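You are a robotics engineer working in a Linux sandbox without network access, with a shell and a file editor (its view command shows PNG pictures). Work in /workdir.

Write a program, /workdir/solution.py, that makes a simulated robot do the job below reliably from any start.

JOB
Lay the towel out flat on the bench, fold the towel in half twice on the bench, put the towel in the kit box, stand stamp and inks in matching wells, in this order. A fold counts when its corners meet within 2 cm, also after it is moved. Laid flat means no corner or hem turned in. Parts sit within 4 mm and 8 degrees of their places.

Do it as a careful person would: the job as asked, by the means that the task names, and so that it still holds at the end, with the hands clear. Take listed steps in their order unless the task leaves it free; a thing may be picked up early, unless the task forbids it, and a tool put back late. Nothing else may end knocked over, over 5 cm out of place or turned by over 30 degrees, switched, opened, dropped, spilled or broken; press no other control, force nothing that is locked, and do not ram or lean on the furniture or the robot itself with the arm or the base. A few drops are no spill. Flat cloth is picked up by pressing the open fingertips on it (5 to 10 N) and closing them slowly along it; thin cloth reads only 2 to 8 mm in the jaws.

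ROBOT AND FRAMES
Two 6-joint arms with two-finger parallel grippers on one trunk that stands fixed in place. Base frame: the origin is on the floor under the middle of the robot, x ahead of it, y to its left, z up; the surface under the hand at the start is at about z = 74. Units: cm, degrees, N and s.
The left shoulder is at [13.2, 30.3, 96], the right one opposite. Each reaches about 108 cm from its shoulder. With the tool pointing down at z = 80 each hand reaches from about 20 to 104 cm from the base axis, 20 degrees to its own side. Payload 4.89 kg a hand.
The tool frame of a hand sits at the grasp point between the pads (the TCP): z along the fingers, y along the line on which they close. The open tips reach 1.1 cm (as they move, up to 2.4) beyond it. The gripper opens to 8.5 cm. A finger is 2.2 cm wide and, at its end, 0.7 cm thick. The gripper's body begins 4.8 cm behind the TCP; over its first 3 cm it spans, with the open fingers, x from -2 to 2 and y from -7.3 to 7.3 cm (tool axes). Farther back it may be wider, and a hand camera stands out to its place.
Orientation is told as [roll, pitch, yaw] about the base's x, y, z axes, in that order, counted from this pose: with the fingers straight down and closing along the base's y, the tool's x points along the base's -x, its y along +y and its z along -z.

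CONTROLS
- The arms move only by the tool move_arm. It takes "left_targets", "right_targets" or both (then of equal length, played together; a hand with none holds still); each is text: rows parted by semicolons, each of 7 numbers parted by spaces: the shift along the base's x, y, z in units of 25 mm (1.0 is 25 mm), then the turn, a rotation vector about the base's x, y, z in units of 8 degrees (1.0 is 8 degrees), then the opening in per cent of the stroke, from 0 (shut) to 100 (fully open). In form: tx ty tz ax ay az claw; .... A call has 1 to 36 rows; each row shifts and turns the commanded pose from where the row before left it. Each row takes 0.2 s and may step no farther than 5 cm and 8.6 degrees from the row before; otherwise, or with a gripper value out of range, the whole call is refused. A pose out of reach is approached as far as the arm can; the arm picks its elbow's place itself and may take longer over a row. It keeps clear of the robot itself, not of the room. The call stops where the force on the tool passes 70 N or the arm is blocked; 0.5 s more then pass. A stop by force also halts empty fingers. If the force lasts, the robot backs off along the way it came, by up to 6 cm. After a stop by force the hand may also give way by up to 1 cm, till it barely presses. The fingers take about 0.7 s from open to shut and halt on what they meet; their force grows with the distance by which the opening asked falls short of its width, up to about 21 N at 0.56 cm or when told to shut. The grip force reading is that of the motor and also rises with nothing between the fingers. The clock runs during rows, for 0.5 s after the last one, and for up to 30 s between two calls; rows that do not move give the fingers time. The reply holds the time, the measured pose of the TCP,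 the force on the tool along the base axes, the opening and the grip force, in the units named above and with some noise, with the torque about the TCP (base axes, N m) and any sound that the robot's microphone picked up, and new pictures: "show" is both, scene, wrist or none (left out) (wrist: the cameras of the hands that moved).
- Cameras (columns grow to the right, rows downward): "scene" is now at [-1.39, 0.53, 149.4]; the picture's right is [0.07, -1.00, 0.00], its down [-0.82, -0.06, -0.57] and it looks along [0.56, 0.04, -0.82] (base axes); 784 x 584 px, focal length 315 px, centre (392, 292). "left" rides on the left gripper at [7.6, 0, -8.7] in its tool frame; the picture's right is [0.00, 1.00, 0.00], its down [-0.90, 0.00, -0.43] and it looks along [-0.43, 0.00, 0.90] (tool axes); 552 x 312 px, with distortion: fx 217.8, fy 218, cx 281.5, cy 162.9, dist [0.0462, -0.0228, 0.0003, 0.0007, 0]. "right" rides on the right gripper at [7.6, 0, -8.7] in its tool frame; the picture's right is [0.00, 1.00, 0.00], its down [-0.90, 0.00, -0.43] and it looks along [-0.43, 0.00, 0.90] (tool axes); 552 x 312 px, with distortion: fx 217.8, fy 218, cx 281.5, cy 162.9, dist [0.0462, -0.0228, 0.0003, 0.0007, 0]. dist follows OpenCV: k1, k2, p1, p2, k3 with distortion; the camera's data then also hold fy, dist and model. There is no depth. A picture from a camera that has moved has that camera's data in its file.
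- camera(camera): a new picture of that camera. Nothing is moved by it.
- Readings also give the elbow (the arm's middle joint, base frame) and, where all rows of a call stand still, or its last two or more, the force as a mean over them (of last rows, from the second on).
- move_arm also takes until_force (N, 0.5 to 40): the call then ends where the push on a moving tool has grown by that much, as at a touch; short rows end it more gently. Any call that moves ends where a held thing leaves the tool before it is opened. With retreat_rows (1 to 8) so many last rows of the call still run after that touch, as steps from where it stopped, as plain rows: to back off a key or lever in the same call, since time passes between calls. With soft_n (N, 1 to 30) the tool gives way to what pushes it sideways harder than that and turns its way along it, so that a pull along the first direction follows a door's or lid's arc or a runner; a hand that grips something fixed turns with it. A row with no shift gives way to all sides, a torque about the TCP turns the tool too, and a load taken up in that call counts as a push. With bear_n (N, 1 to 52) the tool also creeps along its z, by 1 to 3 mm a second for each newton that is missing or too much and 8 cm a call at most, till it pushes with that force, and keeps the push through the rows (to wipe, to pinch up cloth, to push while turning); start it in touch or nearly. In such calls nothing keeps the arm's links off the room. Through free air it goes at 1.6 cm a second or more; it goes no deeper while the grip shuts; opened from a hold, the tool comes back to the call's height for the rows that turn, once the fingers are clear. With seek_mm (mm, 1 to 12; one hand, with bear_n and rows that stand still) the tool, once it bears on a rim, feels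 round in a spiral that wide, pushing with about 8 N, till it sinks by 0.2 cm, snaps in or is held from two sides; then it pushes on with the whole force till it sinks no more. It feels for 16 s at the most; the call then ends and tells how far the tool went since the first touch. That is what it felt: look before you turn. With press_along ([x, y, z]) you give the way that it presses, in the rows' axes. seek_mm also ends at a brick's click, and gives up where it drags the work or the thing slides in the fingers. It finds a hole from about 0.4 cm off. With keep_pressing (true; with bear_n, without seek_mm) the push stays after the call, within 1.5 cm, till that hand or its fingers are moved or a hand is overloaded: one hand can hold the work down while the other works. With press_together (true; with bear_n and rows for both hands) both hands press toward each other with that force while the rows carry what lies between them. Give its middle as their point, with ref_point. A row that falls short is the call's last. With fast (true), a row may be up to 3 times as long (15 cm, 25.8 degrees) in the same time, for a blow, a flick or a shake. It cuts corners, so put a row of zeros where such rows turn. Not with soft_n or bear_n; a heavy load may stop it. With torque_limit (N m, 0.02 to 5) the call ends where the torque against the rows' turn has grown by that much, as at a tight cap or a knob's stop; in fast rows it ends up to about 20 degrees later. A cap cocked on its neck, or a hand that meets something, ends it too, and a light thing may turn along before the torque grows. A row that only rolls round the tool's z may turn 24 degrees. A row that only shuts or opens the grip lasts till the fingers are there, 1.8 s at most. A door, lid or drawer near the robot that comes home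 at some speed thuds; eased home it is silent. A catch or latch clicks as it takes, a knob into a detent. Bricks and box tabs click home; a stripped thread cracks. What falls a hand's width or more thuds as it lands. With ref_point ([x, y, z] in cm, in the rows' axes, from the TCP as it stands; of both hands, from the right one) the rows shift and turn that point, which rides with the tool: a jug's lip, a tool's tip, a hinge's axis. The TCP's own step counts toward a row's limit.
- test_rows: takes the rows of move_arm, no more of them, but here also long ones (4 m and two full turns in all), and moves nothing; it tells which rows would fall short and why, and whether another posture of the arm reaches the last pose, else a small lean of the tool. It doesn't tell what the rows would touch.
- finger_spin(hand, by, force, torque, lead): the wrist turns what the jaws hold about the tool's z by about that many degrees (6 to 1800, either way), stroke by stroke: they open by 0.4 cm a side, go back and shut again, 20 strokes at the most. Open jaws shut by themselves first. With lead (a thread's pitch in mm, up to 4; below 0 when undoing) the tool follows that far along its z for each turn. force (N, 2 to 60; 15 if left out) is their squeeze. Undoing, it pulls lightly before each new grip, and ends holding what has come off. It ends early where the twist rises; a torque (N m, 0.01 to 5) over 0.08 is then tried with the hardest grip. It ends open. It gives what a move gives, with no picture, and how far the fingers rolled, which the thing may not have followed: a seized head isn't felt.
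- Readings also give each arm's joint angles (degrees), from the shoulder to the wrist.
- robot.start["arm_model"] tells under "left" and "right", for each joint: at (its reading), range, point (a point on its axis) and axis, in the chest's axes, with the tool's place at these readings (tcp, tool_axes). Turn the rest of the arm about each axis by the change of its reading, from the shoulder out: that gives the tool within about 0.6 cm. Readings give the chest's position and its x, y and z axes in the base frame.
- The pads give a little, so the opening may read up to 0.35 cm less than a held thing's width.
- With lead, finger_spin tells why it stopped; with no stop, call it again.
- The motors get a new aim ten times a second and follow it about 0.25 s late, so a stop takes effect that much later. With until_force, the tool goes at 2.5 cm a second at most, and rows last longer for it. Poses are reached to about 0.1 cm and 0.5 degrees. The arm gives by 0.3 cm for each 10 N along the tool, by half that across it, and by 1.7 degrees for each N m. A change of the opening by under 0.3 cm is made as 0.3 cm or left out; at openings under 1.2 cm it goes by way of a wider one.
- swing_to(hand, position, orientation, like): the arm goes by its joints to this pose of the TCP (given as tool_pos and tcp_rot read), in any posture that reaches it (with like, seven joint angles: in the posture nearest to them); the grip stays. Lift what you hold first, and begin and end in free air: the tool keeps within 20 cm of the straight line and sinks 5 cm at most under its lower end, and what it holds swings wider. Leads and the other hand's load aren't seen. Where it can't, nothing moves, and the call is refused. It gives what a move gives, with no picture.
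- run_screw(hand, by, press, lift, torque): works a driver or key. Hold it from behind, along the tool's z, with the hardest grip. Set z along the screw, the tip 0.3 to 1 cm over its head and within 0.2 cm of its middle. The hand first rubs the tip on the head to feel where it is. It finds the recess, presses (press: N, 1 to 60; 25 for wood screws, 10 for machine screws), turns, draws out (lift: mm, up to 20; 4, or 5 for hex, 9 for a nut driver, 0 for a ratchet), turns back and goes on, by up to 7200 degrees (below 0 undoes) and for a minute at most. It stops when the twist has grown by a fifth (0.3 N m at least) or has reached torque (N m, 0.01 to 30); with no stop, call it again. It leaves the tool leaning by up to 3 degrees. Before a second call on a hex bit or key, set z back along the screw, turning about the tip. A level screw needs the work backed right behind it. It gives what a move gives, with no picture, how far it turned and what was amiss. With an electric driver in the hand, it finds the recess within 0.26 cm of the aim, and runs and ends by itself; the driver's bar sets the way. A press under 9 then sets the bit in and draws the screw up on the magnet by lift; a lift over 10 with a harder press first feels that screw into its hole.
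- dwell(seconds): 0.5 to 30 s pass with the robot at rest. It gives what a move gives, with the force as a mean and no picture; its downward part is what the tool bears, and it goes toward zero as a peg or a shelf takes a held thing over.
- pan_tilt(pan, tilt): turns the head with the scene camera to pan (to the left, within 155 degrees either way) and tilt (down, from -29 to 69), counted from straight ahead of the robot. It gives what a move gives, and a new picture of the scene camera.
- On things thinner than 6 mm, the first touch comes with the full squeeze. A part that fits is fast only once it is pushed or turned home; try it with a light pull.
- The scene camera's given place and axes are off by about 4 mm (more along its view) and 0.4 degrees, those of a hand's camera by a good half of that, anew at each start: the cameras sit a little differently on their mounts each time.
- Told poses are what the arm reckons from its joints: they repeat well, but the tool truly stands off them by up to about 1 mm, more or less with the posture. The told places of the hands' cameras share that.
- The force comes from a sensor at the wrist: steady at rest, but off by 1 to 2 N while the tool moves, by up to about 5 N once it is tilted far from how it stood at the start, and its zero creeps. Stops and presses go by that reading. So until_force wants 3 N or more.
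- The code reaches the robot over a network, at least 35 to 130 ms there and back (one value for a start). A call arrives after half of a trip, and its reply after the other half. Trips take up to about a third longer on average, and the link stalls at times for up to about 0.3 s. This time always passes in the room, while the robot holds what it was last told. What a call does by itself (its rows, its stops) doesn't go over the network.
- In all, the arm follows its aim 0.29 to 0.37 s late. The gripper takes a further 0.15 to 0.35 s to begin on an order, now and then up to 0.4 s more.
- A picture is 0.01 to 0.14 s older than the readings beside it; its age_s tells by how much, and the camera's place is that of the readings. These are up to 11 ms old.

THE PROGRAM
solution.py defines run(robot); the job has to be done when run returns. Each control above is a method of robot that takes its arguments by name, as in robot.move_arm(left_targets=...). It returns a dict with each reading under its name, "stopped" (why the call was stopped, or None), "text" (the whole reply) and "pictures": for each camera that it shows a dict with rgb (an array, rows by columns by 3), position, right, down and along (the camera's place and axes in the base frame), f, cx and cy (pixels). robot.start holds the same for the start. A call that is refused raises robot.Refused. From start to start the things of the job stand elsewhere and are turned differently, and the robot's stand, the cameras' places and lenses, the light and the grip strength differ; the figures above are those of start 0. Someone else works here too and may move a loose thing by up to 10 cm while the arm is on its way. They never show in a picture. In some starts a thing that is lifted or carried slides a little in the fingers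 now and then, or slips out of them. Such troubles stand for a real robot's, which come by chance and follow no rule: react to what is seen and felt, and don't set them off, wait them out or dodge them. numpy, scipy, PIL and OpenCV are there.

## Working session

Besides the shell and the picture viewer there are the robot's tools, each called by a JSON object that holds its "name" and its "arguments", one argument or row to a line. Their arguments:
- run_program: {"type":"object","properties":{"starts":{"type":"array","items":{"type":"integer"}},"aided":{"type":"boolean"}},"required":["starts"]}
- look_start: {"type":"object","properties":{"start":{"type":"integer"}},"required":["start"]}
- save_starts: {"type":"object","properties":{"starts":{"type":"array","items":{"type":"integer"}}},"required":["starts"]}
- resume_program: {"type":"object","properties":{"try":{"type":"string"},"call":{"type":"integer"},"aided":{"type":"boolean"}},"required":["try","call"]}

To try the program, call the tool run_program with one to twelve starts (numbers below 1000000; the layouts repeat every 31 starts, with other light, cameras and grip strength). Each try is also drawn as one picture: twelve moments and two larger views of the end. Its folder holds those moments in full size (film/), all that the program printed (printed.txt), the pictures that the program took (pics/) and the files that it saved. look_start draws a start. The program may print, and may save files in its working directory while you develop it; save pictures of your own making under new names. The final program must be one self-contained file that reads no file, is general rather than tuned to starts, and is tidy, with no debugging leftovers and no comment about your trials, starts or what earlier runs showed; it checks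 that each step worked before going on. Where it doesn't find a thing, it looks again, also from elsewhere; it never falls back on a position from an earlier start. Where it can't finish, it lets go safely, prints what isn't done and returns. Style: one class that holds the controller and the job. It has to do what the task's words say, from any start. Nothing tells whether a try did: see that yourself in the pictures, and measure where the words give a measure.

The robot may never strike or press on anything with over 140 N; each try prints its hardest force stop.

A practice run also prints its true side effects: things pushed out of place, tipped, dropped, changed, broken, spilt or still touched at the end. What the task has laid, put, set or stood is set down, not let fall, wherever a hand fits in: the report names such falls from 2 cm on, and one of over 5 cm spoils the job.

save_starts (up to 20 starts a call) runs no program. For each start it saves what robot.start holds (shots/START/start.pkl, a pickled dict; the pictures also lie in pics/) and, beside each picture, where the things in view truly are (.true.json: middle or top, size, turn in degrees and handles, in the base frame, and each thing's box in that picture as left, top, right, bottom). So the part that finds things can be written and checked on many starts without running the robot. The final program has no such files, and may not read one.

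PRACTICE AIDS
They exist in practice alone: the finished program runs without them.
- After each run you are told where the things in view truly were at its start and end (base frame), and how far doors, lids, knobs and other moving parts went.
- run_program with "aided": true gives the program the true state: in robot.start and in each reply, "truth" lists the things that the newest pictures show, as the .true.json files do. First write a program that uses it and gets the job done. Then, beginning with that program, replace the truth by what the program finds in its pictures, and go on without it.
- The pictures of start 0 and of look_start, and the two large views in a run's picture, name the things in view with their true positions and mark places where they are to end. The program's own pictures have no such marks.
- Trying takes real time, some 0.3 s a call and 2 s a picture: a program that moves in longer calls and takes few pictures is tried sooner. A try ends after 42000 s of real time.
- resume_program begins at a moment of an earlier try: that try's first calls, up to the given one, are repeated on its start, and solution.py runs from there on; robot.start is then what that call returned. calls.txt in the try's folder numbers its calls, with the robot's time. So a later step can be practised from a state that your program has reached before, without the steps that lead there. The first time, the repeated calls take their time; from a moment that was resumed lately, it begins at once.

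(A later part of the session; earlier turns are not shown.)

View /workdir/tmp/a.png

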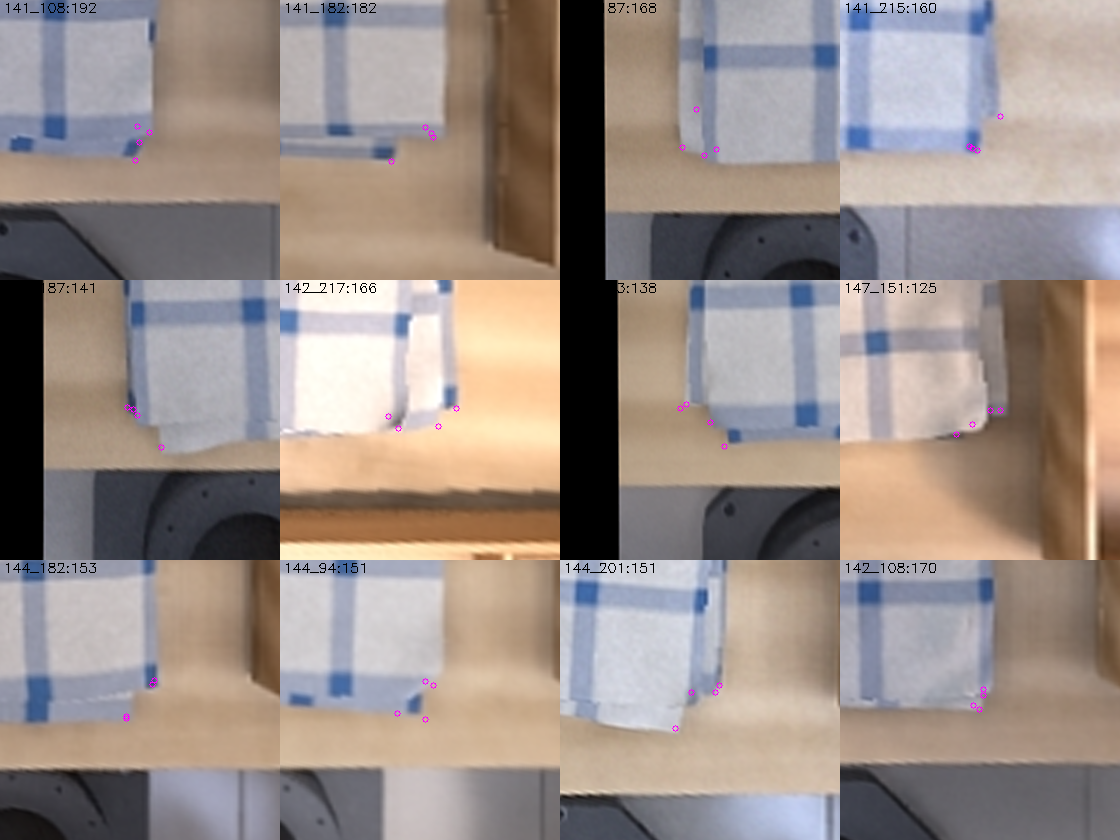

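```bash
cd /workdir && for a in 142_start223:138 142_start187:141 141_start215:160 144_start182:153 144_start94:151 144_start201:151 144_start108:127 147_start151:125; do d=runs/${a%:*}; echo $a $(grep -E "^${a#*:} t" $d/log.txt | cut -c1-16) $(grep -E "PLAN" $d/log.txt | sed -n 2p | cut -c4-60) $(grep VAR $d/log.txt); done; for r in 141 142 144; do for d in runs/${r}_*; do grep -q "K bx.see" $d/log.txt && echo $d $(grep "K f2.see" $d/log.txt | cut -d'|' -f2) '->' $(grep "K bx.see" $d/log.txt | sed 's/ at .* z / z /; s/| top.*//' | cut -c12-); done; done; cat dev/save.py; sed -n '/def footing/,/def choose_site/p' src/30_survey.py | head -60; grep -n "def viewpoint" -A16 src/*.py | cut -d- -f3- | cut -c1-130
```

```text
142_start223:138 138 t342 r1059 f PLAN brink [56.1, 24.2, 90.1]>[70,9,0] c1.2 sense 1/1 spa >> VAR 2
142_start187:141 141 t347 r1068 f PLAN brink [50.4, 18.8, 89.9]>[65,4,0] c1.7 sense 1/1 spa >> VAR 0
141_start215:160 160 t381 r803 fo PLAN brink [55.8, -2.8, 89.1]>[70,-2,0] c5.1 sense -1/-1 >> VAR 1
144_start182:153 153 t378 r1037 f PLAN brink [51.2, 29.1, 89.9]>[64,14,0] c4.1 sense -1/-1 >> VAR 4
144_start94:151 151 t335 r961 fo PLAN brink [51.1, 19.0, 89.8]>[64,4,0] c3.9 sense -1/-1 s >> VAR 1
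144_start201:151 151 t380 r1113 f PLAN brink [65.9, 23.1, 90.5]>[79,9,0] c4.3 sense -1/-1 s >> VAR 0
144_start108:127 127 t327 r1000 f PLAN brink [65.8, 22.9, 90.2]>[79,9,0] c6.6 sense 1/1 spa >> VAR 5
147_start151:125 125 t290 r924 fo PLAN wall [50.8, 32.0, 90.4]>[59,24,90] c2.4 sense 1/1 sp >> VAR 9
runs/141_start108 1.7/1.7 -> 210 len -0.4 0.2 -0.2 -1.9 out -0.3 -0.5 0.5 1.0 z 0.5 0.6 0.6 1.1 | 2.5/2.6
runs/141_start182 2.4/2.5 -> 202 len -1.6 -0.1 0.1 0.1 out 2.5 -0.2 0.2 0.5 z 0.5 0.5 0.6 1.1 | 3.0/3.0
runs/141_start187 2.3/2.4 -> 187 len 0.9 0.1 -0.1 0.1 out -1.9 -0.6 0.6 -0.4 z 0.5 0.5 0.5 1.1 | 2.7/2.7
runs/141_start215 2.2/2.2 -> 178 len -0.5 0.2 -0.2 -2.2 out 1.4 0.1 -0.1 1.3 z 1.6 0.5 0.5 0.5 | 2.8/2.8
runs/141_start223 1.4/1.6 -> 188 len 2.3 0.1 -0.1 -1.2 out -2.8 -0.0 0.1 -0.1 z 0.5 0.5 1.0 1.9 | 4.4/4.6
runs/142_start108 1.0/1.4 -> 196 len -1.9 0.5 -0.5 -3.1 out 1.0 -0.2 0.2 1.7 z 0.7 3.4 4.2 0.7 | 12.8/13.3
runs/142_start182 1.2/1.7 -> 180 len -0.9 -0.1 0.1 -0.8 out 1.2 1.1 -1.1 -0.9 z 0.8 1.1 0.9 2.0 | 2.5/2.5
runs/142_start187 2.6/2.6 -> 165 len -0.6 -0.9 0.9 -0.9 out 0.5 0.6 -0.6 0.8 z 0.5 0.8 0.7 1.6 | 2.3/2.5
runs/142_start223 2.9/2.9 -> 162 len 0.7 -0.8 0.8 -0.8 out -0.7 0.7 -0.7 0.2 z 0.6 0.5 0.8 1.9 | 2.1/2.2
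runs/144_start108 3.2/3.3 -> 150 len 0.1 1.4 -1.4 -1.9 out -0.0 -1.3 1.3 1.6 z 0.7 0.5 0.5 1.3 | 4.4/4.5
runs/144_start187 2.6/2.9 -> 177 len -0.2 -0.1 0.1 -0.4 out 0.6 -0.8 0.8 0.1 z 0.5 0.6 1.8 3.2 | 1.6/2.8
runs/144_start201 3.1/3.1 -> 173 len -0.4 -0.7 0.7 -1.7 out 0.5 0.9 -1.0 0.7 z 0.5 0.8 0.9 1.8 | 3.0/3.2
runs/144_start217 2.2/2.3 -> 197 len 0.2 -2.1 2.1 -1.8 out 0.9 1.1 -1.1 3.1 z 0.5 0.5 0.7 1.8 | 14.1/14.2
runs/144_start224 0.8/1.0 -> 181 len 0.0 -0.2 0.1 0.5 out 1.2 0.6 -0.6 -0.6 z 0.6 1.5 1.0 1.2 | 1.8/1.9
runs/144_start94 2.3/2.3 -> 174 len -1.5 -0.1 0.1 -2.1 out 0.8 -0.1 0.1 0.8 z 0.7 0.5 0.6 0.8 | 2.3/2.3
runs/144_start97 3.3/3.4 -> 191 len -1.6 -0.1 0.1 -1.8 out 0.8 -0.8 0.8 1.5 z 0.5 0.5 1.1 2.8 | 2.9/3.7
# usage: save.py run:call ...  -> dev/saved.py
import sys,pickle,glob,zlib,base64,numpy as np
sys.path.insert(0,'dev'); from t5 import recs
out={}
for a in sys.argv[1:]:
    run,n=a.split(':'); n=int(n)
    st=[r for r in recs('runs/'+run) if r[0]==n][0][2]
    fs=sorted(glob.glob(f'runs/{run}/ctx*.pkl')); f=([f for f in fs if int(f[-7:-4])<=n] or fs[:1])[-1]
    c=pickle.load(open(f,'rb')); b=c['bench']; b.grid=None; b.inside=np.float16(np.round(b.inside*8)/8); b.clear=np.float16(np.round(b.clear*8)/8)
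    out[a]=(st,c)
open('dev/saved.py','w').write('SAVED=%r\n'%base64.b64encode(zlib.compress(pickle.dumps(out),9)))
    def footing(self, points):
        """The least room round these points, if they are all on the bench or all in the bay."""
        return max(self.elbow_room(points).min(), self.depth_in_bay(points).min())

    def choose_site(self):
src/20_see.py:153:    def viewpoint(self, hand, target, distance, yaws):
        """The most upright pose whose camera has the target in view, clear of the fingers."""
        outward = self.unit(target[:2] - self.arms[hand].base[:2])
        for lean in range(0, 75, 3):
            for yaw in yaws:
                pose = self.at(target, 0.0, yaw, lean * outward)
                sight, mount = self.turn_of(pose).apply([[0.15, 0, -0.99], CAMERA_MOUNT])
                pose[:3] = np.append(target[:2], BENCH_Z) - distance * sight - mount
                pose[2] = max(pose[2], BENCH_Z + 9)
                if self.comfortable(hand, pose):
                    return pose
        return pose
```

```bash
cd /workdir && python3 dev/save.py 144_start94:151 && cat > dev/r.py <<'E'
BAD=99
def G_(j,tag):
    k=C_(j)[j.order]; D=k[:,None]-k[None]; d=k[:,:2]-k[:,:2].mean(0)
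    log('>> G',tag,j.n,'%d'%j.state['time'],'rad',F_(d@j.r),'tan',F_(d@j.leftward(j.r)),'z',F_(k[:,2]-74.1),'at',F_(k[:,:2].mean(0)),'| %.1f/%.1f'%(np.linalg.norm(D[...,:2],axis=2).max(),np.linalg.norm(D,axis=2).max()),'w',*map(j.width,HANDS))
def kcorner(j,shape):
    b=j.box_round(shape); i=np.linalg.norm(b.corners-C_(j)[:,:2].mean(0),axis=1).argmin(); c=b.corners
    j.r=j.unit(j.unit(c[i]-c[i-1])+j.unit(c[i]-c[i-3])); j.B=c[i]
def peek(j,h):
    yaw=j.pose(h)[3]
    j.travel({h:j.overhead(h,j.B-j.r,yaw)},over=82,opening=STROKE); s=j.silhouette([j.picture(h)],j.B,9,.07)
    A=j.toward(j.heading(j.r)+np.array([-45,45])); q=(s.outline-j.B)@A; q=q[(q>-5.5).all(1)]; m=q.max(0); j.B=j.B+A@m; q=q-m
    log('>> PEEK',j.n,F_(j.B),'ab',F_([-q[q[:,1-i]>-.35,i].max() for i in(0,1)]),'miss %.1f'%np.linalg.norm(q,axis=1).min()); G_(j,'peek')
def stand(j,depth,w0):
    o=[(np.hypot(*p[4:6])+abs(p[3]-j.pose(h)[3])/30+j.gap(p,j.pose(h))/10,h,p) for h in HANDS for p in j.stances(h,j.B-depth*j.r,j.leftward(j.r),0.,w0)]
    return min(o,key=lambda x:x[0])[1:]
def jog(j,depth,w0,w1,pull,force=6):
    h,p=stand(j,depth,w0); j.touch_down({h:p},{h:w0}); j.picture(h)
    j.stroke({h:-j.r*2*pull/(w0-w1)},w1,force,(3,8,3)); j.picture(h); G_(j,'shut')
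    j.lift([h],3,step=1.); peek(j,h)
def _crease(j,poses,c):
    way,op=j.toward(c.heading),CREASE_BITES[4]+1; roll=j.roll_over(PAD_THICKNESS,op)
    poses={h:p+[*op/2*way,0,0,*-roll*way] for h,p in poses.items()}
    j.go({h:[j.shifted(p,z=77)] for h,p in poses.items()},opening=op); j.settle(poses)
    j.stroke(dict.fromkeys(poses,way),0.,10,(4,9,3),PAD_THICKNESS); [j.picture(h) for h in HANDS]; G_(j,'swept')
Dev.pinch_crease=_crease
around('carry',None,lambda j,*a:G_(j,'carried'))
around('release_ridge',None,lambda j,*a:G_(j,'released'))
def begin(j):
    s=j.find_towel(36); k=C_(j); j.order=np.argsort(k[:,2],kind='stable'); kcorner(j,s); log('>> order',j.order); G_(j,'begin'); return s
E
cat > dev/v.py <<'E'
CREASE_BITES[4]=3.2
@resumed
def run(j):
    j.towel_near=np.array([55.,4]); begin(j); peek(j,stand(j,2.5,4.8)[0])
    jog(j,2.5,4.8,2.4,0)
    jog(j,2.2,4.6,2.0,1.5)
    s=j.find_towel(36); c=j.changed(j.crease_of(s,180,4),hem=1,sidestep=-1.2,sense=0)
    j.lift_and_lay(c,j.pinch_crease); j.find_box(); s=j.find_towel(36); kcorner(j,s); G_(j,'boxed')
E
dev/build.sh dev/harness.py dev/gaps.py dev/saved.py dev/r.py dev/v.py && echo ok
```

```text
ok
```

{"name": "resume_program", "arguments": {
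  "try": "144_start94",
  "call": 151,
  "aided": true
}}

```text
start 94: the program ran to its end; ended at 423 s after 47 calls; force stops 0; side effects: none; picture: runs/148_start94/film.png
truly, at the start (base frame, cm): towel middle [75.6, 25.4, 76.8], its own corners [[71.7, 38.5, 74.1], [82.8, 27.7, 74.1], [62.9, 14.8, 74.1], [74.1, 34.4, 78.4]], 15% lying open; bench top [82.3, -29.5, 74.0], turned -90.0 degrees; kit box top [58.8, -21.2, 74.5], turned -90.0 degrees; dot stamp middle [59.9, -47.3, 77.6], turned -177.0 degrees; red ink pot middle [66.5, -47.0, 76.9], turned -87.0 degrees; yellow ink pot middle [53.4, -47.7, 76.9], turned -87.0 degrees; green ink pot middle [46.8, -48.0, 76.9], turned -87.0 degrees; blue ink pot middle [73.1, -46.6, 76.9], turned -87.0 degrees; ink tray middle [59.9, -47.3, 74.5], turned -87.0 degrees; kit box middle [58.8, -24.5, 75.8], turned -90.0 degrees
truly, at the end (base frame, cm): towel middle [60.0, -14.8, 75.5], its own corners [[46.9, -29.8, 74.6], [51.5, -5.8, 75.4], [50.4, -7.4, 74.6], [47.3, -30.0, 74.7]], 37% lying open; bench top [82.3, -29.5, 74.0], turned -90.0 degrees; kit box top [58.8, -21.2, 74.5], turned -90.0 degrees; dot stamp middle [59.9, -47.3, 77.6], turned -177.0 degrees; red ink pot middle [66.5, -47.0, 76.9], turned -87.0 degrees; yellow ink pot middle [53.4, -47.7, 76.9], turned -87.0 degrees; green ink pot middle [46.8, -48.0, 76.9], turned -87.0 degrees; blue ink pot middle [73.1, -46.6, 76.9], turned -87.0 degrees; kit box middle [58.8, -24.5, 75.8], turned -90.0 degrees; ink tray middle [59.9, -47.3, 74.5], turned -87.0 degrees
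```

```bash
cd /workdir && grep -E "^>> (G|PEEK|PLAN|order)|Error|REFUSED" runs/148_*/log.txt | cut -c1-190
```

```text
>> order [0 1 2 3]
>> G begin 2 336 rad  0.9 -0.3 -0.5 -0.1 tan -0.5 -1.3  0.8  1.0 z  0.0  0.0  0.1  0.2 at 43.6 -2.9 | 2.3/2.3 w 8.53 5.0
>> PEEK 5 43.7 -3.8 ab  0.6  0.6 miss 0.6
>> G peek 5 342 rad  0.9 -0.3 -0.5 -0.1 tan -0.5 -1.3  0.8  1.0 z  0.0  0.0  0.1  0.2 at 43.6 -2.9 | 2.3/2.3 w 8.53 5.0
>> G shut 10 351 rad  0.9 -0.3 -0.4 -0.2 tan -0.5 -1.0  0.7  0.9 z  0.3  0.0  0.0  0.5 at 44.2 -3.5 | 1.9/2.0 w 2.4 5.0
>> PEEK 13 42.8 -3.7 ab  0.0  0.1 miss 0.2
>> G peek 13 355 rad  0.8 -0.2 -0.5 -0.0 tan -0.4 -1.1  0.8  0.7 z  0.0  0.0  0.2  0.3 at 43.6 -3.4 | 1.9/1.9 w 8.53 5.0
>> G shut 18 363 rad  0.6 -0.2 -0.8  0.3 tan  0.1 -0.2  0.2 -0.2 z  1.1  0.2  0.0  1.3 at 42.7 -4.0 | 1.4/1.7 w 1.95 5.0
>> PEEK 21 41.7 -4.7 ab  0.0  0.1 miss 0.1
>> G peek 21 367 rad  0.7 -0.3 -0.8  0.3 tan -0.0 -0.7  0.6  0.1 z  1.1  0.3  0.2  1.3 at 42.4 -4.3 | 1.6/1.8 w 8.53 5.0
>> PLAN wall [45.4, 4.3, 176.7]>[49,-21,180] c0.6 sense 1/0 span 13.0 drop 20.5 [90,0,0,10] [-90,-7,-7,10]
>> G swept 32 386 rad  0.5 -1.3  0.4  0.4 tan  0.3 -0.4 -0.1  0.1 z  2.1  0.3  0.0  2.4 at 44.3 -4.1 | 1.9/2.7 w 0.65 1.15
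>> G carried 35 398 rad -1.9  1.1  2.7 -1.9 tan 16.7 -16.9 -16.3 16.5 z 27.7  1.5  0.9 28.2 at 63.7 -18.0 | 33.7/42.9 w 0.4 1.12
>> G carried 36 404 rad  8.5 -9.4 -7.6  8.5 tan  7.7 -7.8 -7.3  7.4 z  3.4  1.3  0.5  3.9 at 49.6 -17.9 | 23.6/23.7 w 0.4 1.12
>> G released 38 409 rad  9.2 -10.1 -8.2  9.1 tan  7.2 -7.7 -7.2  7.7 z  0.5  1.3  0.5  0.6 at 49.0 -18.2 | 24.6/24.6 w 5.0 5.05
>> G boxed 47 422 rad -0.9  0.8  1.5 -1.4 tan 11.7 -12.7 -10.8 11.8 z  0.5  1.3  0.5  0.6 at 49.0 -18.2 | 24.6/24.6 w 8.47 5.05
```

```bash
cd /workdir && python3 dev/at.py 148_94:5,8,10,13,16,18,21,31,32
```

```text
Traceback (most recent call last):
  File "/workdir/dev/at.py", line 9, in <module>
    i=min(range(len(ns)),key=lambda i:abs(ns[i]-int(q))); f=fs[i+len(fs)-len(ns)]; im=cv2.imread(f)
                                                            ~~^^^^^^^^^^^^^^^^^^^
IndexError: list index out of range
```

View /workdir/tmp/a.png

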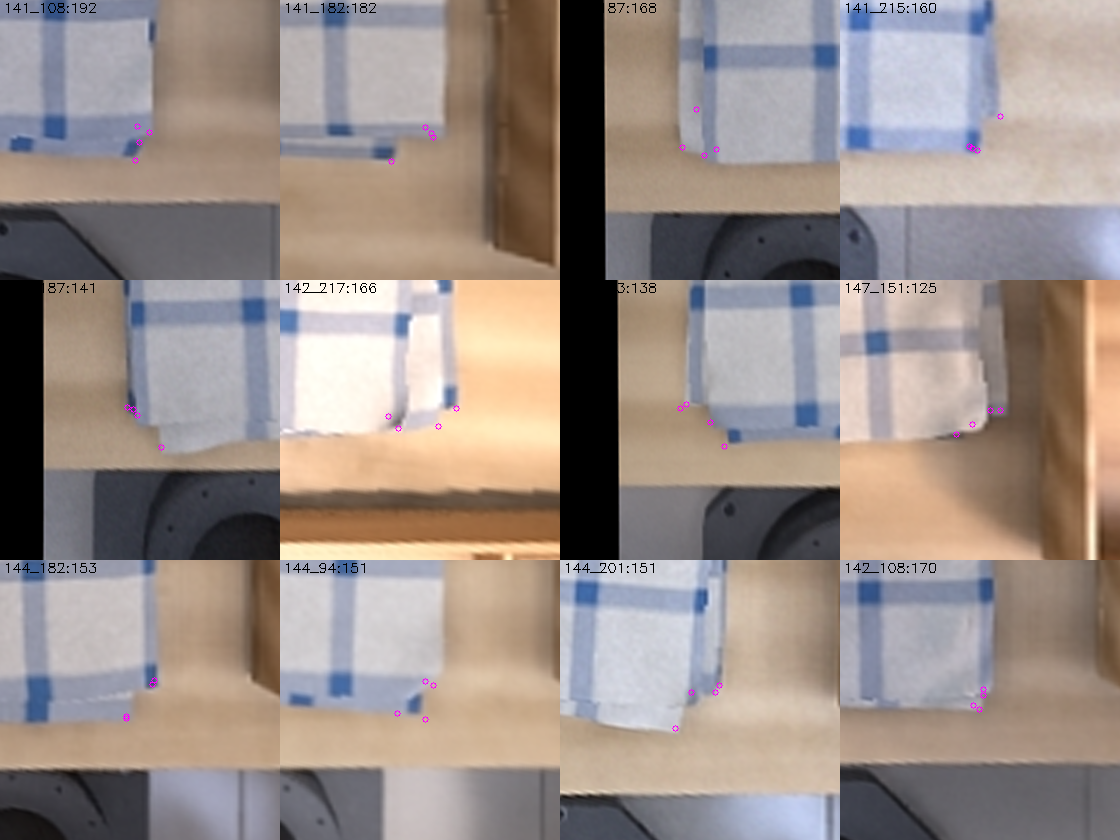

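```bash
cd /workdir && python3 - <<'E'
s=open('dev/at.py').read()
a=s.index("    ns=["); b=s.index("\n",a)
s=s[:a]+"    ns=[r[0] for r in recs(d) if r[1] in('camera','pan_tilt')]"+s[b:]
s=s.replace("T=[]; Z=","import pickle\ndef recs(d):\n    f=open(d+'/states.pkl','rb')\n    while 1:\n        try: yield pickle.load(f)\n        except EOFError: return\nT=[]; Z=")
open('dev/at.py','w').write(s)
E
python3 dev/at.py -z 148_94:8,10,16,18,31,32
```

```text
(no output)
```

View /workdir/tmp/a.png

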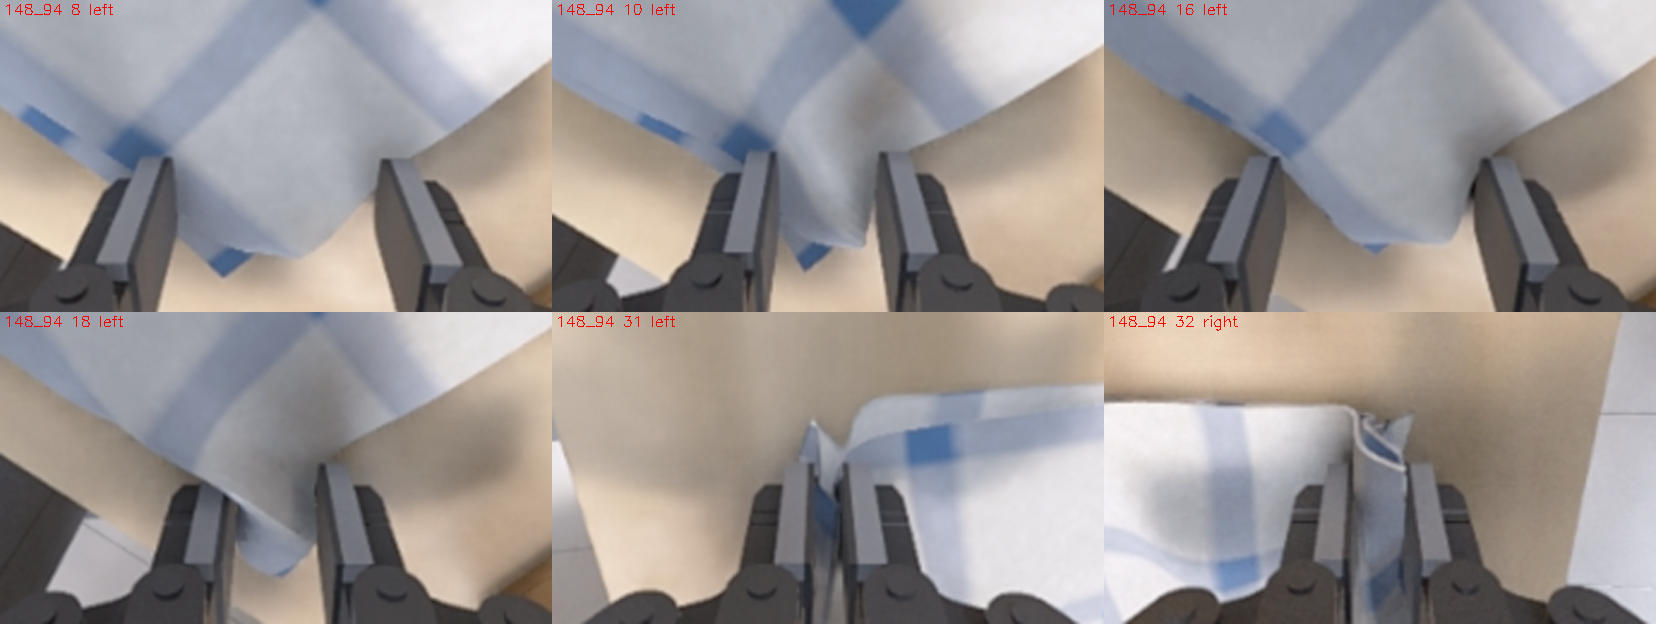

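```bash
cd /workdir && cat > dev/v.py <<'E'
@resumed
def run(j):
    j.towel_near=np.array([55.,4]); begin(j); peek(j,stand(j,2.5,4.8)[0])
    jog(j,2.2,5.2,0.0,0)
    jog(j,3.0,6.0,1.3,0)
E
python3 - <<'E'
s=open('/workdir/dev/r.py').read()
s=s.replace("    j.lift([h],3,step=1.); peek(j,h)","    if w1<1.2: j.set_jaws([h],1.8)\n    j.lift([h],3,step=1.); peek(j,h)")
open('/workdir/dev/r.py','w').write(s)
E
dev/build.sh dev/harness.py dev/gaps.py dev/saved.py dev/r.py dev/v.py
```

```text
(no output)
```

{"name": "resume_program", "arguments": {
  "try": "144_start94",
  "call": 151,
  "aided": true
}}

```text
start 94: the program ran to its end; ended at 371 s after 22 calls; force stops 0; side effects: none; picture: runs/149_start94/film.png
truly, at the start (base frame, cm): towel middle [75.6, 25.4, 76.8], its own corners [[71.7, 38.5, 74.1], [82.8, 27.7, 74.1], [62.9, 14.8, 74.1], [74.1, 34.4, 78.4]], 15% lying open; bench top [82.3, -29.5, 74.0], turned -90.0 degrees; kit box top [58.8, -21.2, 74.5], turned -90.0 degrees; dot stamp middle [59.9, -47.3, 77.6], turned -177.0 degrees; red ink pot middle [66.5, -47.0, 76.9], turned -87.0 degrees; yellow ink pot middle [53.4, -47.7, 76.9], turned -87.0 degrees; green ink pot middle [46.8, -48.0, 76.9], turned -87.0 degrees; blue ink pot middle [73.1, -46.6, 76.9], turned -87.0 degrees; ink tray middle [59.9, -47.3, 74.5], turned -87.0 degrees; kit box middle [58.8, -24.5, 75.8], turned -90.0 degrees
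truly, at the end (base frame, cm): towel middle [53.9, 3.6, 74.7], its own corners [[42.6, -4.6, 75.7], [42.8, -3.0, 75.0], [43.4, -3.1, 75.5], [43.2, -4.3, 77.0]], 24% lying open; bench top [82.3, -29.5, 74.0], turned -90.0 degrees; kit box top [58.8, -21.2, 74.5], turned -90.0 degrees; dot stamp middle [59.9, -47.3, 77.6], turned -177.0 degrees; red ink pot middle [66.5, -47.0, 76.9], turned -87.0 degrees; yellow ink pot middle [53.4, -47.7, 76.9], turned -87.0 degrees; green ink pot middle [46.8, -48.0, 76.9], turned -87.0 degrees; blue ink pot middle [73.1, -46.6, 76.9], turned -87.0 degrees; kit box middle [58.8, -24.5, 75.8], turned -90.0 degrees; ink tray middle [59.9, -47.3, 74.5], turned -87.0 degrees
```

```bash
cd /workdir && grep -E "^>> (G|PEEK|PLAN|order)|Error|REFUSED" runs/149_*/log.txt | cut -c1-190; python3 dev/at.py 149_94:5,10,14,17,19,22
```

```text
>> order [0 1 2 3]
>> G begin 2 336 rad  0.9 -0.3 -0.5 -0.1 tan -0.5 -1.3  0.8  1.0 z  0.0  0.0  0.1  0.2 at 43.6 -2.9 | 2.3/2.3 w 8.53 5.0
>> PEEK 5 43.7 -3.8 ab  0.8  0.7 miss 0.7
>> G peek 5 342 rad  0.9 -0.3 -0.5 -0.1 tan -0.5 -1.3  0.8  1.0 z  0.0  0.0  0.1  0.2 at 43.6 -2.9 | 2.3/2.3 w 8.53 5.0
>> G shut 10 353 rad  1.0 -0.1 -0.4 -0.4 tan -0.1 -0.6  0.7 -0.0 z  0.2  0.0  0.0  2.4 at 44.3 -3.6 | 1.6/2.6 w 0.35 5.0
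>> PEEK 14 42.9 -4.0 ab  0.0  0.1 miss 0.2
>> G peek 14 359 rad  0.7 -0.2 -0.6  0.2 tan -0.1 -1.1  0.8  0.4 z  0.2  0.0  0.3  1.0 at 43.6 -3.7 | 2.0/2.0 w 8.47 5.0
>> G shut 19 367 rad  0.9 -0.2 -1.1  0.4 tan  0.1 -0.2  0.0  0.0 z  1.3  0.4  1.5  2.6 at 43.7 -3.5 | 2.0/2.3 w 1.27 5.0
>> PEEK 22 42.5 -4.6 ab  0.0 -0.0 miss 0.1
>> G peek 22 371 rad  0.9 -0.3 -0.7  0.2 tan  0.4 -0.7 -0.2  0.5 z  1.6  0.9  1.4  2.9 at 43.0 -3.8 | 1.7/2.4 w 8.53 5.0
```

View /workdir/tmp/a.png

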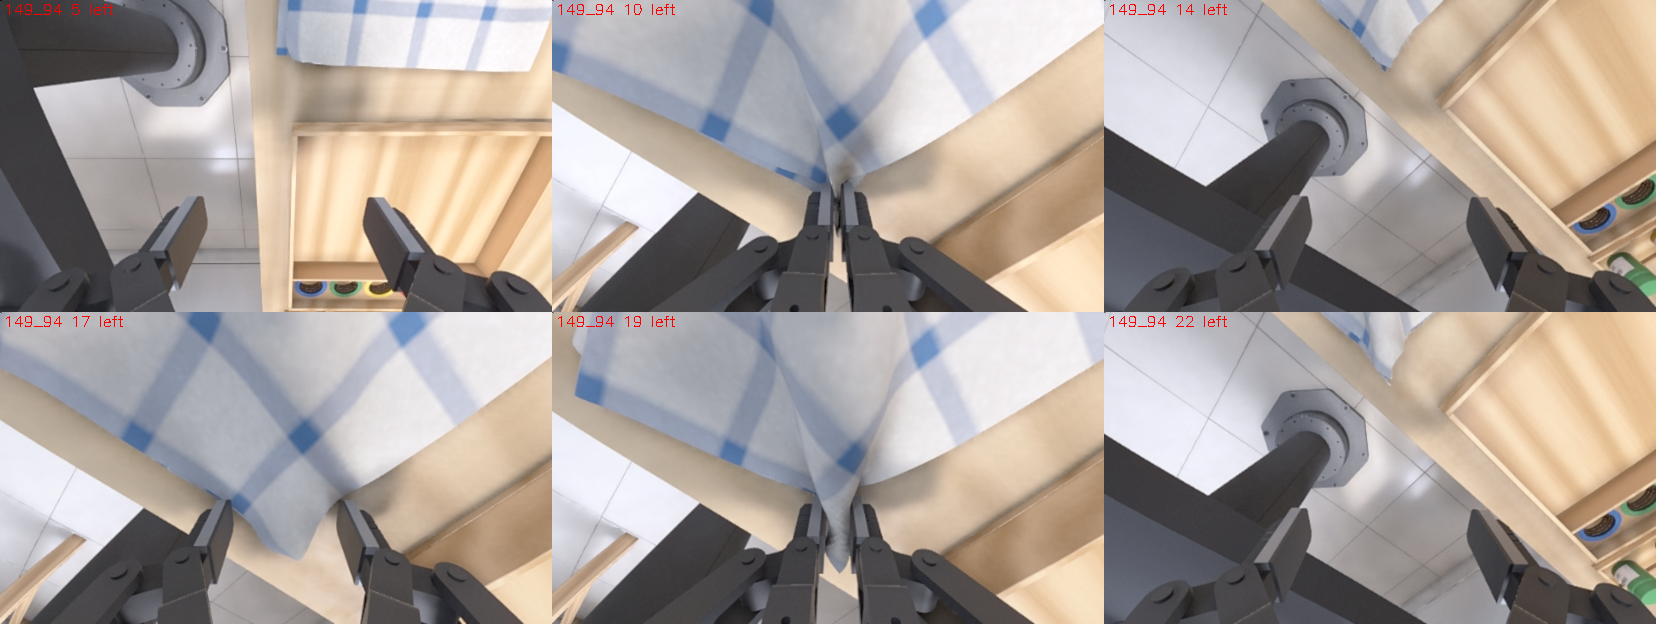

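```bash
cd /workdir && python3 - <<'E'
import re,glob,numpy as np
for f in sorted(glob.glob('runs/1[34]*/log.txt')):
    T=open(f).read()
    m=re.search(r'K f2.hang \d+ len (.*) out (.*) at (\S+) +(\S+).*w (\S+) (\S+)',T); p=re.search(r'K f2.pin \d+ len (.*) out (.*) at (\S+).*top (\S+) w (\S+) (\S+)',T); s=re.search(r'K f2.start \d+ len (.*) out (.*) at (\S+) +(\S+)',T); e=re.search(r'K f2.see.*\| (\S+)/',T)
    if not(m and p and s) or f[5:8] in('145','146'): continue
    L=np.array(m[1].split(),float)+float(m[3]); P=np.array(p[1].split(),float)+float(p[3]); S=np.array(s[1].split(),float)+float(s[3]); O=np.array(s[2].split(),float)
    io=lambda v:(v[1:3].mean(),v[[0,3]].mean())
    print(f[5:-8].replace('start',''),'drawn %.1f %.1f'%io(S-P),'in %.1f %.1f'%io(23.65-L),'off %+.1f %+.1f'%((S[1]-S[2])/2,(S[0]-S[3])/2),'lap %+.1f'%O[[0,3]].mean(),'top',p[4],'w',p[5],p[6],'>',m[5],m[6],'gap',e and e[1])
E
```

```text
133_100 drawn 5.8 6.0 in 3.5 4.4 off +0.2 -0.6 lap +0.1 top 4.5 w 1.12 0.53 > 0.38 0.53 gap 5.0
133_104 drawn 5.8 6.1 in 5.6 6.9 off -0.4 +0.9 lap +0.2 top 4.9 w 0.39 1.2 > 0.39 0.53 gap 1.8
133_106 drawn 5.7 6.0 in 5.1 6.2 off +0.2 -0.3 lap +0.3 top 5.2 w 0.78 0.53 > 0.4 0.47 gap 2.4
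133_108 drawn 5.5 6.5 in 4.4 5.9 off -0.2 -0.2 lap -0.2 top 5.7 w 0.43 0.64 > 0.41 0.35 gap 4.0
133_109 drawn 5.7 6.2 in 5.0 5.6 off +0.9 -0.1 lap +1.2 top 4.7 w 1.25 0.35 > 1.29 0.35 gap 3.4
133_120 drawn 5.4 6.1 in 4.0 6.1 off +0.6 -0.0 lap -0.1 top 5.2 w 0.52 0.4 > 0.52 0.4 gap 2.9
133_122 drawn 6.4 6.6 in 5.1 7.0 off -0.4 +0.3 lap -0.2 top 5.6 w 0.35 0.55 > 0.35 0.45 gap 2.8
133_94 drawn 5.9 6.2 in 4.8 6.4 off -0.5 +0.6 lap -0.3 top 5.2 w 0.47 0.4 > 0.47 0.4 gap 2.3
133_95 drawn 5.9 5.9 in 4.9 5.5 off -0.3 +0.6 lap -0.2 top 4.5 w 1.36 0.55 > 0.6 0.48 gap 3.6
133_97 drawn 5.8 5.8 in 5.1 6.2 off -0.2 -0.1 lap -0.3 top 5.0 w 0.53 0.43 > 0.48 0.43 gap 1.6
134_156 drawn 6.2 6.2 in 4.8 6.7 off -0.1 +0.4 lap -0.2 top 5.4 w 0.43 0.41 > 0.43 0.41 gap 2.2
134_187 drawn 6.2 6.3 in 5.2 6.2 off +0.0 +0.4 lap +0.2 top 5.4 w 0.44 0.36 > 0.4 0.36 gap 2.4
135_187 drawn 1.6 1.8 in -0.2 4.4 off -0.1 +0.3 lap +0.2 top 1.7 w 0.21 4.64 > 0.21 0.32 gap 14.0
136_187 drawn 0.4 0.5 in 1.2 1.9 off -0.1 +0.3 lap +0.2 top 1.1 w 4.6 4.64 > 0.36 0.36 gap 0.8
137_187 drawn 1.6 1.8 in 0.5 1.4 off -0.1 +0.3 lap +0.2 top 1.9 w 0.32 4.64 > 0.29 0.15 gap 24.5
139_187 drawn 1.9 2.2 in 1.5 2.6 off -0.1 +0.3 lap +0.2 top 2.1 w 0.32 4.64 > 0.44 0.32 gap 5.3
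140_201 drawn 1.8 2.5 in -1.2 1.6 off +0.1 +0.2 lap -0.2 top 6.3 w 0.36 0.23 > 0.36 0.23 gap 9.7
140_204 drawn 3.2 3.4 in 1.2 2.5 off +0.1 -0.2 lap +0.1 top 6.6 w 0.56 0.45 > 0.35 0.38 gap 3.3
140_208 drawn 2.6 2.7 in -2.2 1.8 off -0.1 +0.3 lap +0.3 top 6.4 w 0.24 0.36 > 0.24 0.32 gap 15.0
140_215 drawn 2.8 3.2 in 0.8 2.2 off -0.3 +0.0 lap +0.0 top 6.3 w 0.39 0.39 > 0.39 0.37 gap 5.6
140_220 drawn 2.6 2.6 in 1.1 1.5 off +0.3 +0.2 lap -0.1 top 6.0 w 0.44 0.4 > 0.4 0.4 gap 0.5
140_223 drawn 2.3 2.4 in -0.7 1.6 off -0.1 +0.3 lap -0.0 top 6.3 w 0.24 0.36 > 0.2 0.36 gap 11.1
140_224 drawn 2.3 3.3 in -1.8 2.2 off +0.0 +0.2 lap +0.2 top 6.2 w 0.2 0.36 > 0.2 0.36 gap 13.9
141_108 drawn 2.9 2.8 in 1.0 2.3 off +0.1 -0.1 lap -1.1 top 6.4 w 0.32 0.32 > 0.29 0.32 gap 1.7
141_156 drawn 2.7 2.8 in -2.6 2.3 off -0.3 +0.9 lap -1.4 top 6.3 w 0.35 0.2 > 0.35 0.2 gap 12.4
141_182 drawn 2.6 3.0 in 0.9 1.8 off +0.0 -0.2 lap -0.1 top 5.9 w 0.53 0.43 > 0.53 0.43 gap 2.4
141_187 drawn 2.9 3.0 in 1.8 2.0 off -0.1 -0.4 lap -0.9 top 6.4 w 0.36 0.29 > 0.32 0.29 gap 2.3
141_215 drawn 2.7 3.2 in 0.8 2.1 off +0.2 -0.3 lap +0.0 top 5.8 w 0.23 0.39 > 0.23 0.39 gap 2.2
141_223 drawn 2.8 3.2 in 1.0 2.1 off +0.2 +0.2 lap +0.2 top 5.9 w 0.4 0.36 > 0.36 0.36 gap 1.4
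142_108 drawn 2.5 2.6 in 0.9 1.9 off -0.3 +0.3 lap -0.1 top 6.2 w 0.41 0.41 > 0.41 0.41 gap 1.0
142_120 drawn 2.5 2.5 in -1.4 1.9 off -0.4 -0.1 lap -0.3 top 6.0 w 0.36 0.24 > 0.4 0.24 gap 13.4
142_156 drawn 2.4 2.5 in -2.5 1.5 off -0.5 +0.2 lap -0.1 top 6.1 w 0.29 0.32 > 0.23 0.35 gap 12.8
142_182 drawn 2.3 2.4 in 1.1 1.6 off +0.0 +0.1 lap -0.1 top 5.9 w 0.36 0.41 > 0.36 0.41 gap 1.2
142_187 drawn 2.4 2.5 in 0.6 1.8 off -0.1 +0.2 lap +0.0 top 6.2 w 0.32 0.4 > 0.29 0.4 gap 2.6
142_201 drawn 2.1 2.3 in -2.0 1.9 off -0.4 +0.2 lap -0.3 top 6.3 w 0.4 0.23 > 0.4 0.23 gap 9.5
142_217 drawn 2.5 2.5 in 1.2 2.0 off +0.1 +0.4 lap -0.2 top 5.8 w 0.4 0.64 > 0.4 0.48 gap 3.4
142_223 drawn 2.3 2.5 in 0.8 1.5 off -0.1 +0.3 lap +0.0 top 5.9 w 0.28 0.36 > 0.24 0.36 gap 2.9
142_224 drawn 2.1 2.4 in -1.8 2.0 off -0.1 -0.1 lap +0.1 top 6.3 w 0.24 0.48 > 0.24 0.48 gap 11.6
143_108 drawn 2.6 2.7 in 1.8 3.2 off +0.1 -0.0 lap -0.1 top 6.6 w 0.29 0.41 > 0.35 0.41 gap 2.2
143_182 drawn 2.4 2.6 in 2.1 2.8 off -0.4 +0.2 lap -0.2 top 6.4 w 0.36 0.24 > 0.36 0.36 gap 1.5
143_187 drawn 2.6 2.9 in 3.0 3.9 off -0.1 +0.2 lap -0.3 top 7.0 w 0.36 0.25 > 0.36 0.36 gap 3.1
143_201 drawn 3.0 3.1 in 0.8 2.1 off +0.3 -0.4 lap -0.2 top 6.9 w 0.36 0.4 > 0.36 0.4 gap 1.6
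143_217 drawn 2.5 2.5 in 2.5 3.1 off +0.1 +0.2 lap +0.1 top 6.7 w 0.59 0.64 > 0.4 0.53 gap 0.8
143_223 drawn 2.4 2.5 in -1.0 2.0 off -0.3 +0.2 lap -0.1 top 6.8 w 0.24 0.28 > 0.24 0.2 gap 9.4
143_224 drawn 2.5 2.8 in 0.9 2.9 off +0.0 +0.1 lap +0.2 top 6.7 w 0.27 0.36 > 0.27 0.36 gap 3.0
144_108 drawn 3.4 3.5 in 2.2 3.2 off +0.3 +0.2 lap -0.1 top 6.2 w 0.41 0.41 > 0.41 0.41 gap 3.2
144_120 drawn 2.9 3.1 in 0.6 3.9 off -0.3 +0.5 lap -0.5 top 6.2 w 0.36 0.32 > 0.36 0.32 gap 6.1
144_156 drawn 2.2 2.4 in 1.4 2.3 off +0.3 +0.0 lap +1.7 top 6.0 w 1.07 0.32 > 1.04 0.32 gap 10.2
144_182 drawn 2.8 3.2 in 1.1 3.2 off +0.1 +0.2 lap -0.1 top 5.9 w 0.67 0.36 > 0.65 0.36 gap 2.4
144_187 drawn 3.5 3.6 in 2.9 3.4 off -0.5 +0.2 lap +0.1 top 6.0 w 0.4 0.61 > 0.4 0.44 gap 2.6
144_201 drawn 2.8 3.4 in 1.8 3.1 off -0.3 +0.4 lap -0.2 top 5.6 w 0.29 0.4 > 0.29 0.4 gap 3.1
144_215 drawn 3.0 3.3 in 1.4 3.5 off -0.1 +0.6 lap -0.2 top 5.5 w 0.44 0.48 > 0.44 0.48 gap 3.6
144_217 drawn 3.5 3.5 in 2.5 3.2 off -0.1 +0.1 lap +0.1 top 6.0 w 0.44 0.68 > 0.44 0.59 gap 2.2
144_223 drawn 2.8 3.2 in -0.9 2.6 off -0.2 +0.4 lap -0.5 top 5.6 w 0.92 0.8 > 0.88 0.28 gap 20.9
144_224 drawn 3.5 3.6 in 2.6 2.7 off +0.1 +0.2 lap +0.4 top 5.9 w 0.56 0.56 > 0.56 0.56 gap 0.8
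144_94 drawn 3.0 3.2 in 1.0 3.3 off -0.5 +0.4 lap -0.4 top 6.0 w 0.72 0.47 > 0.68 0.47 gap 2.3
144_97 drawn 2.9 3.3 in 1.3 3.3 off -0.4 +0.2 lap -0.1 top 6.0 w 0.31 0.36 > 0.31 0.36 gap 3.3
147_151 drawn 2.8 2.9 in 1.0 3.0 off +0.6 +0.0 lap -0.3 top 2.7 w 0.51 0.45 > 0.51 0.45 gap 2.5
147_187 drawn 1.4 1.7 in -3.1 -1.6 off +0.0 +0.2 lap -0.1 top 2.0 w 0.65 0.44 > 0.84 0.4 gap 10.4
147_201 drawn 2.2 2.3 in -0.8 1.8 off -0.4 +0.6 lap +0.0 top 3.0 w 0.72 1.27 > 0.56 1.12 gap 15.4
147_215 drawn 1.6 1.7 in 0.3 1.6 off -0.3 +0.4 lap -0.4 top 2.0 w 0.44 0.6 > 0.71 0.76 gap 37.5
147_97 drawn 2.7 2.7 in -0.6 -0.3 off +0.2 +0.2 lap +0.1 top 3.0 w 0.41 0.72 > 0.41 0.65 gap 6.0
```

```bash
cd /workdir && python3 - <<'E'
import re,glob
o=[]
for f in sorted(glob.glob('runs/14*/log.txt')):
    T=open(f).read(); s=re.search(r'K f2.start (\d+) (len .*) z',T)
    if not s: continue
    t=re.search(r'^%s t(\d+) r(\d+)'%s[1],T,re.M); P=re.findall(r'PLAN (\w+ .*?\]>.*?\])',T)
    if len(P)>1: o.append((int(t[1]),t[2],f[5:-8],s[1],s[2],P[1]))
for x in sorted(o)[:9]: print(*x)
E
grep -A12 "^def _ridge\|^def hem\|^def side" runs/136_start187/solution.py | head -30 | cut -c1-260
```

```text
222 460 141_start156 101 len  0.5 -0.3  0.3 -1.3 out -2.6 -0.2  0.2 -0.2 at 23.7 16.1 brink [50.2, 19.2, 88.4]>[65,4,0]
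227 669 147_start151 103 len -0.4  0.6 -0.6 -0.4 out -0.4 -0.2  0.2 -0.2 at 23.7 16.4 wall [50.8, 32.0, 90.4]>[59,24,90]
230 612 144_start120 107 len -0.4 -0.3  0.3 -1.4 out -0.0  0.1 -0.1 -1.0 at 23.6 16.6 brink [51.2, 26.9, 90.1]>[65,14,0]
235 701 147_start223 99 len -0.3 -0.1  0.1 -0.3 out -0.3 -0.2  0.2 -0.1 at 23.7 16.3 brink [55.9, 24.0, 89.7]>[70,9,0]
269 691 144_start94 131 len -0.1 -0.5  0.5 -0.9 out -0.4  0.0 -0.0 -0.4 at 23.7 16.7 brink [51.1, 19.0, 89.8]>[64,4,0]
275 767 144_start108 112 len -0.0  0.3 -0.3 -0.3 out -0.2 -0.3  0.3  0.1 at 23.5 16.3 brink [65.8, 22.9, 90.2]>[79,9,0]
280 870 142_start156 121 len  0.1 -0.5  0.5 -0.4 out  0.3  0.2 -0.2 -0.4 at 23.7 16.4 brink [50.9, 19.0, 89.4]>[65,4,0]
281 828 142_start120 127 len -0.4 -0.4  0.4 -0.1 out -0.2  0.0 -0.0 -0.4 at 23.7 16.4 brink [51.0, 31.0, 90.2]>[66,14,0]
282 866 147_start156 120 len  0.3 -0.5  0.5  0.0 out  0.5  0.3 -0.3  0.0 at 23.5 16.3 brink [50.9, 19.2, 89.7]>[65,4,0]
```

```bash
cd /workdir && python3 dev/save.py 147_start223:99 && cat > dev/r2.py <<'E'
pics=lambda j:[j.picture(h) for h in HANDS]
def bare(j,hand,pose,c,bite=2.6,inset=1.6,up=2.5,by=5.):
    out=j.toward(c.heading+90); p=j.shifted(pose,(HEM_INSET-inset)*out); j.make_way(hand,[p,j.shifted(p,-by*out)])
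    j.touch_down({hand:p},{hand:bite}); j.stroke({hand:np.zeros(2)},0.,8,(3,5,3)); w=j.width(hand)
    j.move({hand:[j.shifted(p,z=74+up),j.shifted(p,-.7*by*out,74+up),j.shifted(p,-by*out,74.6)]},step=1.); j.picture(hand); log('>> BARE',j.n,w,j.width(hand))
    j.set_jaws([hand],2.); j.lift([hand],6,step=1.5); j.picture(hand)
def _pick(j,plan,grasp):
    c=plan.crease
    if c.layers==2:
        hand,g=max(plan.holds[0].items(),key=lambda i:i[1].offset); bare(j,hand,g.pose,c,**BARE)
around('pick_up',_pick)
def _ridge(j,poses,c):
    a,b=poses
    j.go({h:[j.shifted(p,z=76.5)] for h,p in poses.items()},opening=OPEN); j.settle(poses); j.picture(b)
    j.stroke(dict.fromkeys(poses,np.zeros(2)),0.,10,(4,9,3)); w=j.width(b),j.width(a)
    j.move({h:[j.shifted(poses[h],z=78)] for h in HANDS},step=1.); pics(j); log('>> LIFTED',j.n,b,*w,'>',j.width(b),j.width(a))
Dev.pinch_ridge=_ridge
def _flight(j,c,b,t):
    L=KitJob.flight(j,c,b,t)
    if c.layers==2: L[:,4]=0
    return L
Dev.flight=_flight
def _release(j,op):
    j.ends={h:j.pose(h) for h in HANDS}
    if j.phase!='f2': return KitJob.release_ridge(j,op)
    way=j.toward(j.plan.berth.heading); j.settle(j.ends); j.stroke(dict.fromkeys(HANDS,way),3.,8,(2,3,1)); j.lift(HANDS,5,step=1.5); pics(j); K_(j,'free')
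Dev.release_ridge=_release
def _crease(j,poses,c):
    way,op=j.toward(c.heading),4.4; roll=j.roll_over(PAD_THICKNESS,op); a,b=poses
    poses={h:p+[*op/2*way,0,0,*-roll*way] for h,p in poses.items()}
    j.go({h:[j.shifted(p,z=77)] for h,p in poses.items()},opening=op); j.settle(poses)
    j.stroke(dict.fromkeys(poses,way),0.,10,(4,9,3),PAD_THICKNESS); pics(j); log('>> SWEPT',j.n,b,j.width(b),j.width(a))
Dev.pinch_crease=_crease
def strip(j,near=(56.,24)):
    j.towel_near=np.array(near); s=j.find_towel(); k=C_(j); j.inner=np.array([k[i,2]<k[3-i,2] or k[i,2]==k[3-i,2] and i<2 for i in range(4)])
    c=j.crease_of(s,90,2); return j.changed(j.second_crease(j.scan_strip(s,c),c.heading),sense=1)
def again(j,plan):
    c=plan.crease; m=sum(j.ends.values())[:2]/2
    return j.changed(c,middle=m,heading=plan.berth.heading,layers=4,sense=1,hem=plan.sense,sidestep=0.)
BAD=99
E
cat > dev/v.py <<'E'
HEM_INSET=0.6; HEM_LEAN=0; OPEN=4.6; CREASE_BITES[4]=2.3; BARE={}
@resumed
def run(j):
    plan=j.lift_and_lay(strip(j),j.pinch_ridge); k=C_(j)
    if np.ptp(k[:,:2],axis=0).max()<2.5: j.lift_and_lay(again(j,plan),j.pinch_crease); K_(j,'boxed')
E
dev/build.sh dev/harness.py dev/gaps.py dev/saved.py dev/r2.py dev/v.py
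```

```text
(no output)
```

{"name": "resume_program", "arguments": {
  "try": "147_start223",
  "call": 99,
  "aided": true
}}

```text
start 223: the program ran to its end; ended at 340 s after 39 calls; force stops 4, the hardest at 76 N; side effects: none; picture: runs/150_start223/film.png
truly, at the start (base frame, cm): towel middle [79.7, 32.9, 76.8], its own corners [[80.4, 46.1, 74.1], [85.2, 31.4, 74.1], [64.9, 29.6, 74.1], [82.0, 40.7, 78.9]], 17% lying open; bench top [87.3, -24.5, 74.0], turned -90.0 degrees; kit box top [63.8, -16.2, 74.5], turned -90.0 degrees; dot stamp middle [67.1, -43.4, 77.6], turned -81.0 degrees; red ink pot middle [74.3, -41.4, 76.9], turned -80.0 degrees; yellow ink pot middle [61.3, -43.8, 76.9], turned -80.0 degrees; green ink pot middle [54.8, -45.0, 76.9], turned -80.0 degrees; blue ink pot middle [80.8, -40.2, 76.9], turned -80.0 degrees; ink tray middle [67.8, -42.6, 74.5], turned -80.0 degrees; kit box middle [63.8, -19.5, 75.8], turned -90.0 degrees
truly, at the end (base frame, cm): towel middle [60.8, 8.7, 74.5], its own corners [[49.4, 14.1, 74.7], [50.1, 16.8, 74.1], [49.9, 18.1, 74.1], [49.9, 18.1, 74.3]], 25% lying open; bench top [87.3, -24.5, 74.0], turned -90.0 degrees; kit box top [63.8, -16.2, 74.5], turned -90.0 degrees; kit box middle [63.8, -19.5, 75.8], turned -90.0 degrees
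```

```bash
cd /workdir && cat > dev/g.sh <<'E'
grep -hE "^>> (G|K|PEEK|PLAN|BARE|LIFTED|SWEPT|ERR)|Error|REFUSED" runs/$1_*/log.txt | grep -v "\.pin\|\.start" | cut -c4-170; grep -E "^[0-9]+ .* (left|right|scene) $" runs/$1_*/log.txt | awk '{printf "%s%s ",$1,substr($NF,1,1)}'
E
bash dev/g.sh 150
```

```text
BARE 13 0.52 0.2
PLAN brink [55.7, 23.9, 89.7]>[70,9,0] c1.9 sense 1/1 span 14.5 drop 21.5 [-90,-7,-7,0] [90,7,7,0]
LIFTED 30 left 0.24 0.76 > 0.24 0.36
K f2.hang 32 len -0.0  0.0 -0.0  0.2 out -3.6  0.1 -0.1 -5.3 at 20.7 17.4 | 6.2/6.2 | top 26.0 w 0.24 0.32
K f2.free 39 len -0.2  0.0  0.0  0.5 out -1.3  0.0  0.0 -4.0 at 20.3 17.7 z  0.0  0.0  0.2  0.6 | 4.0/4.1 | top 2.8 w 3.0 3.0
2l 5l 7l 8r 13l 16l 17s 23l 29l 30r 38l 39r 
```

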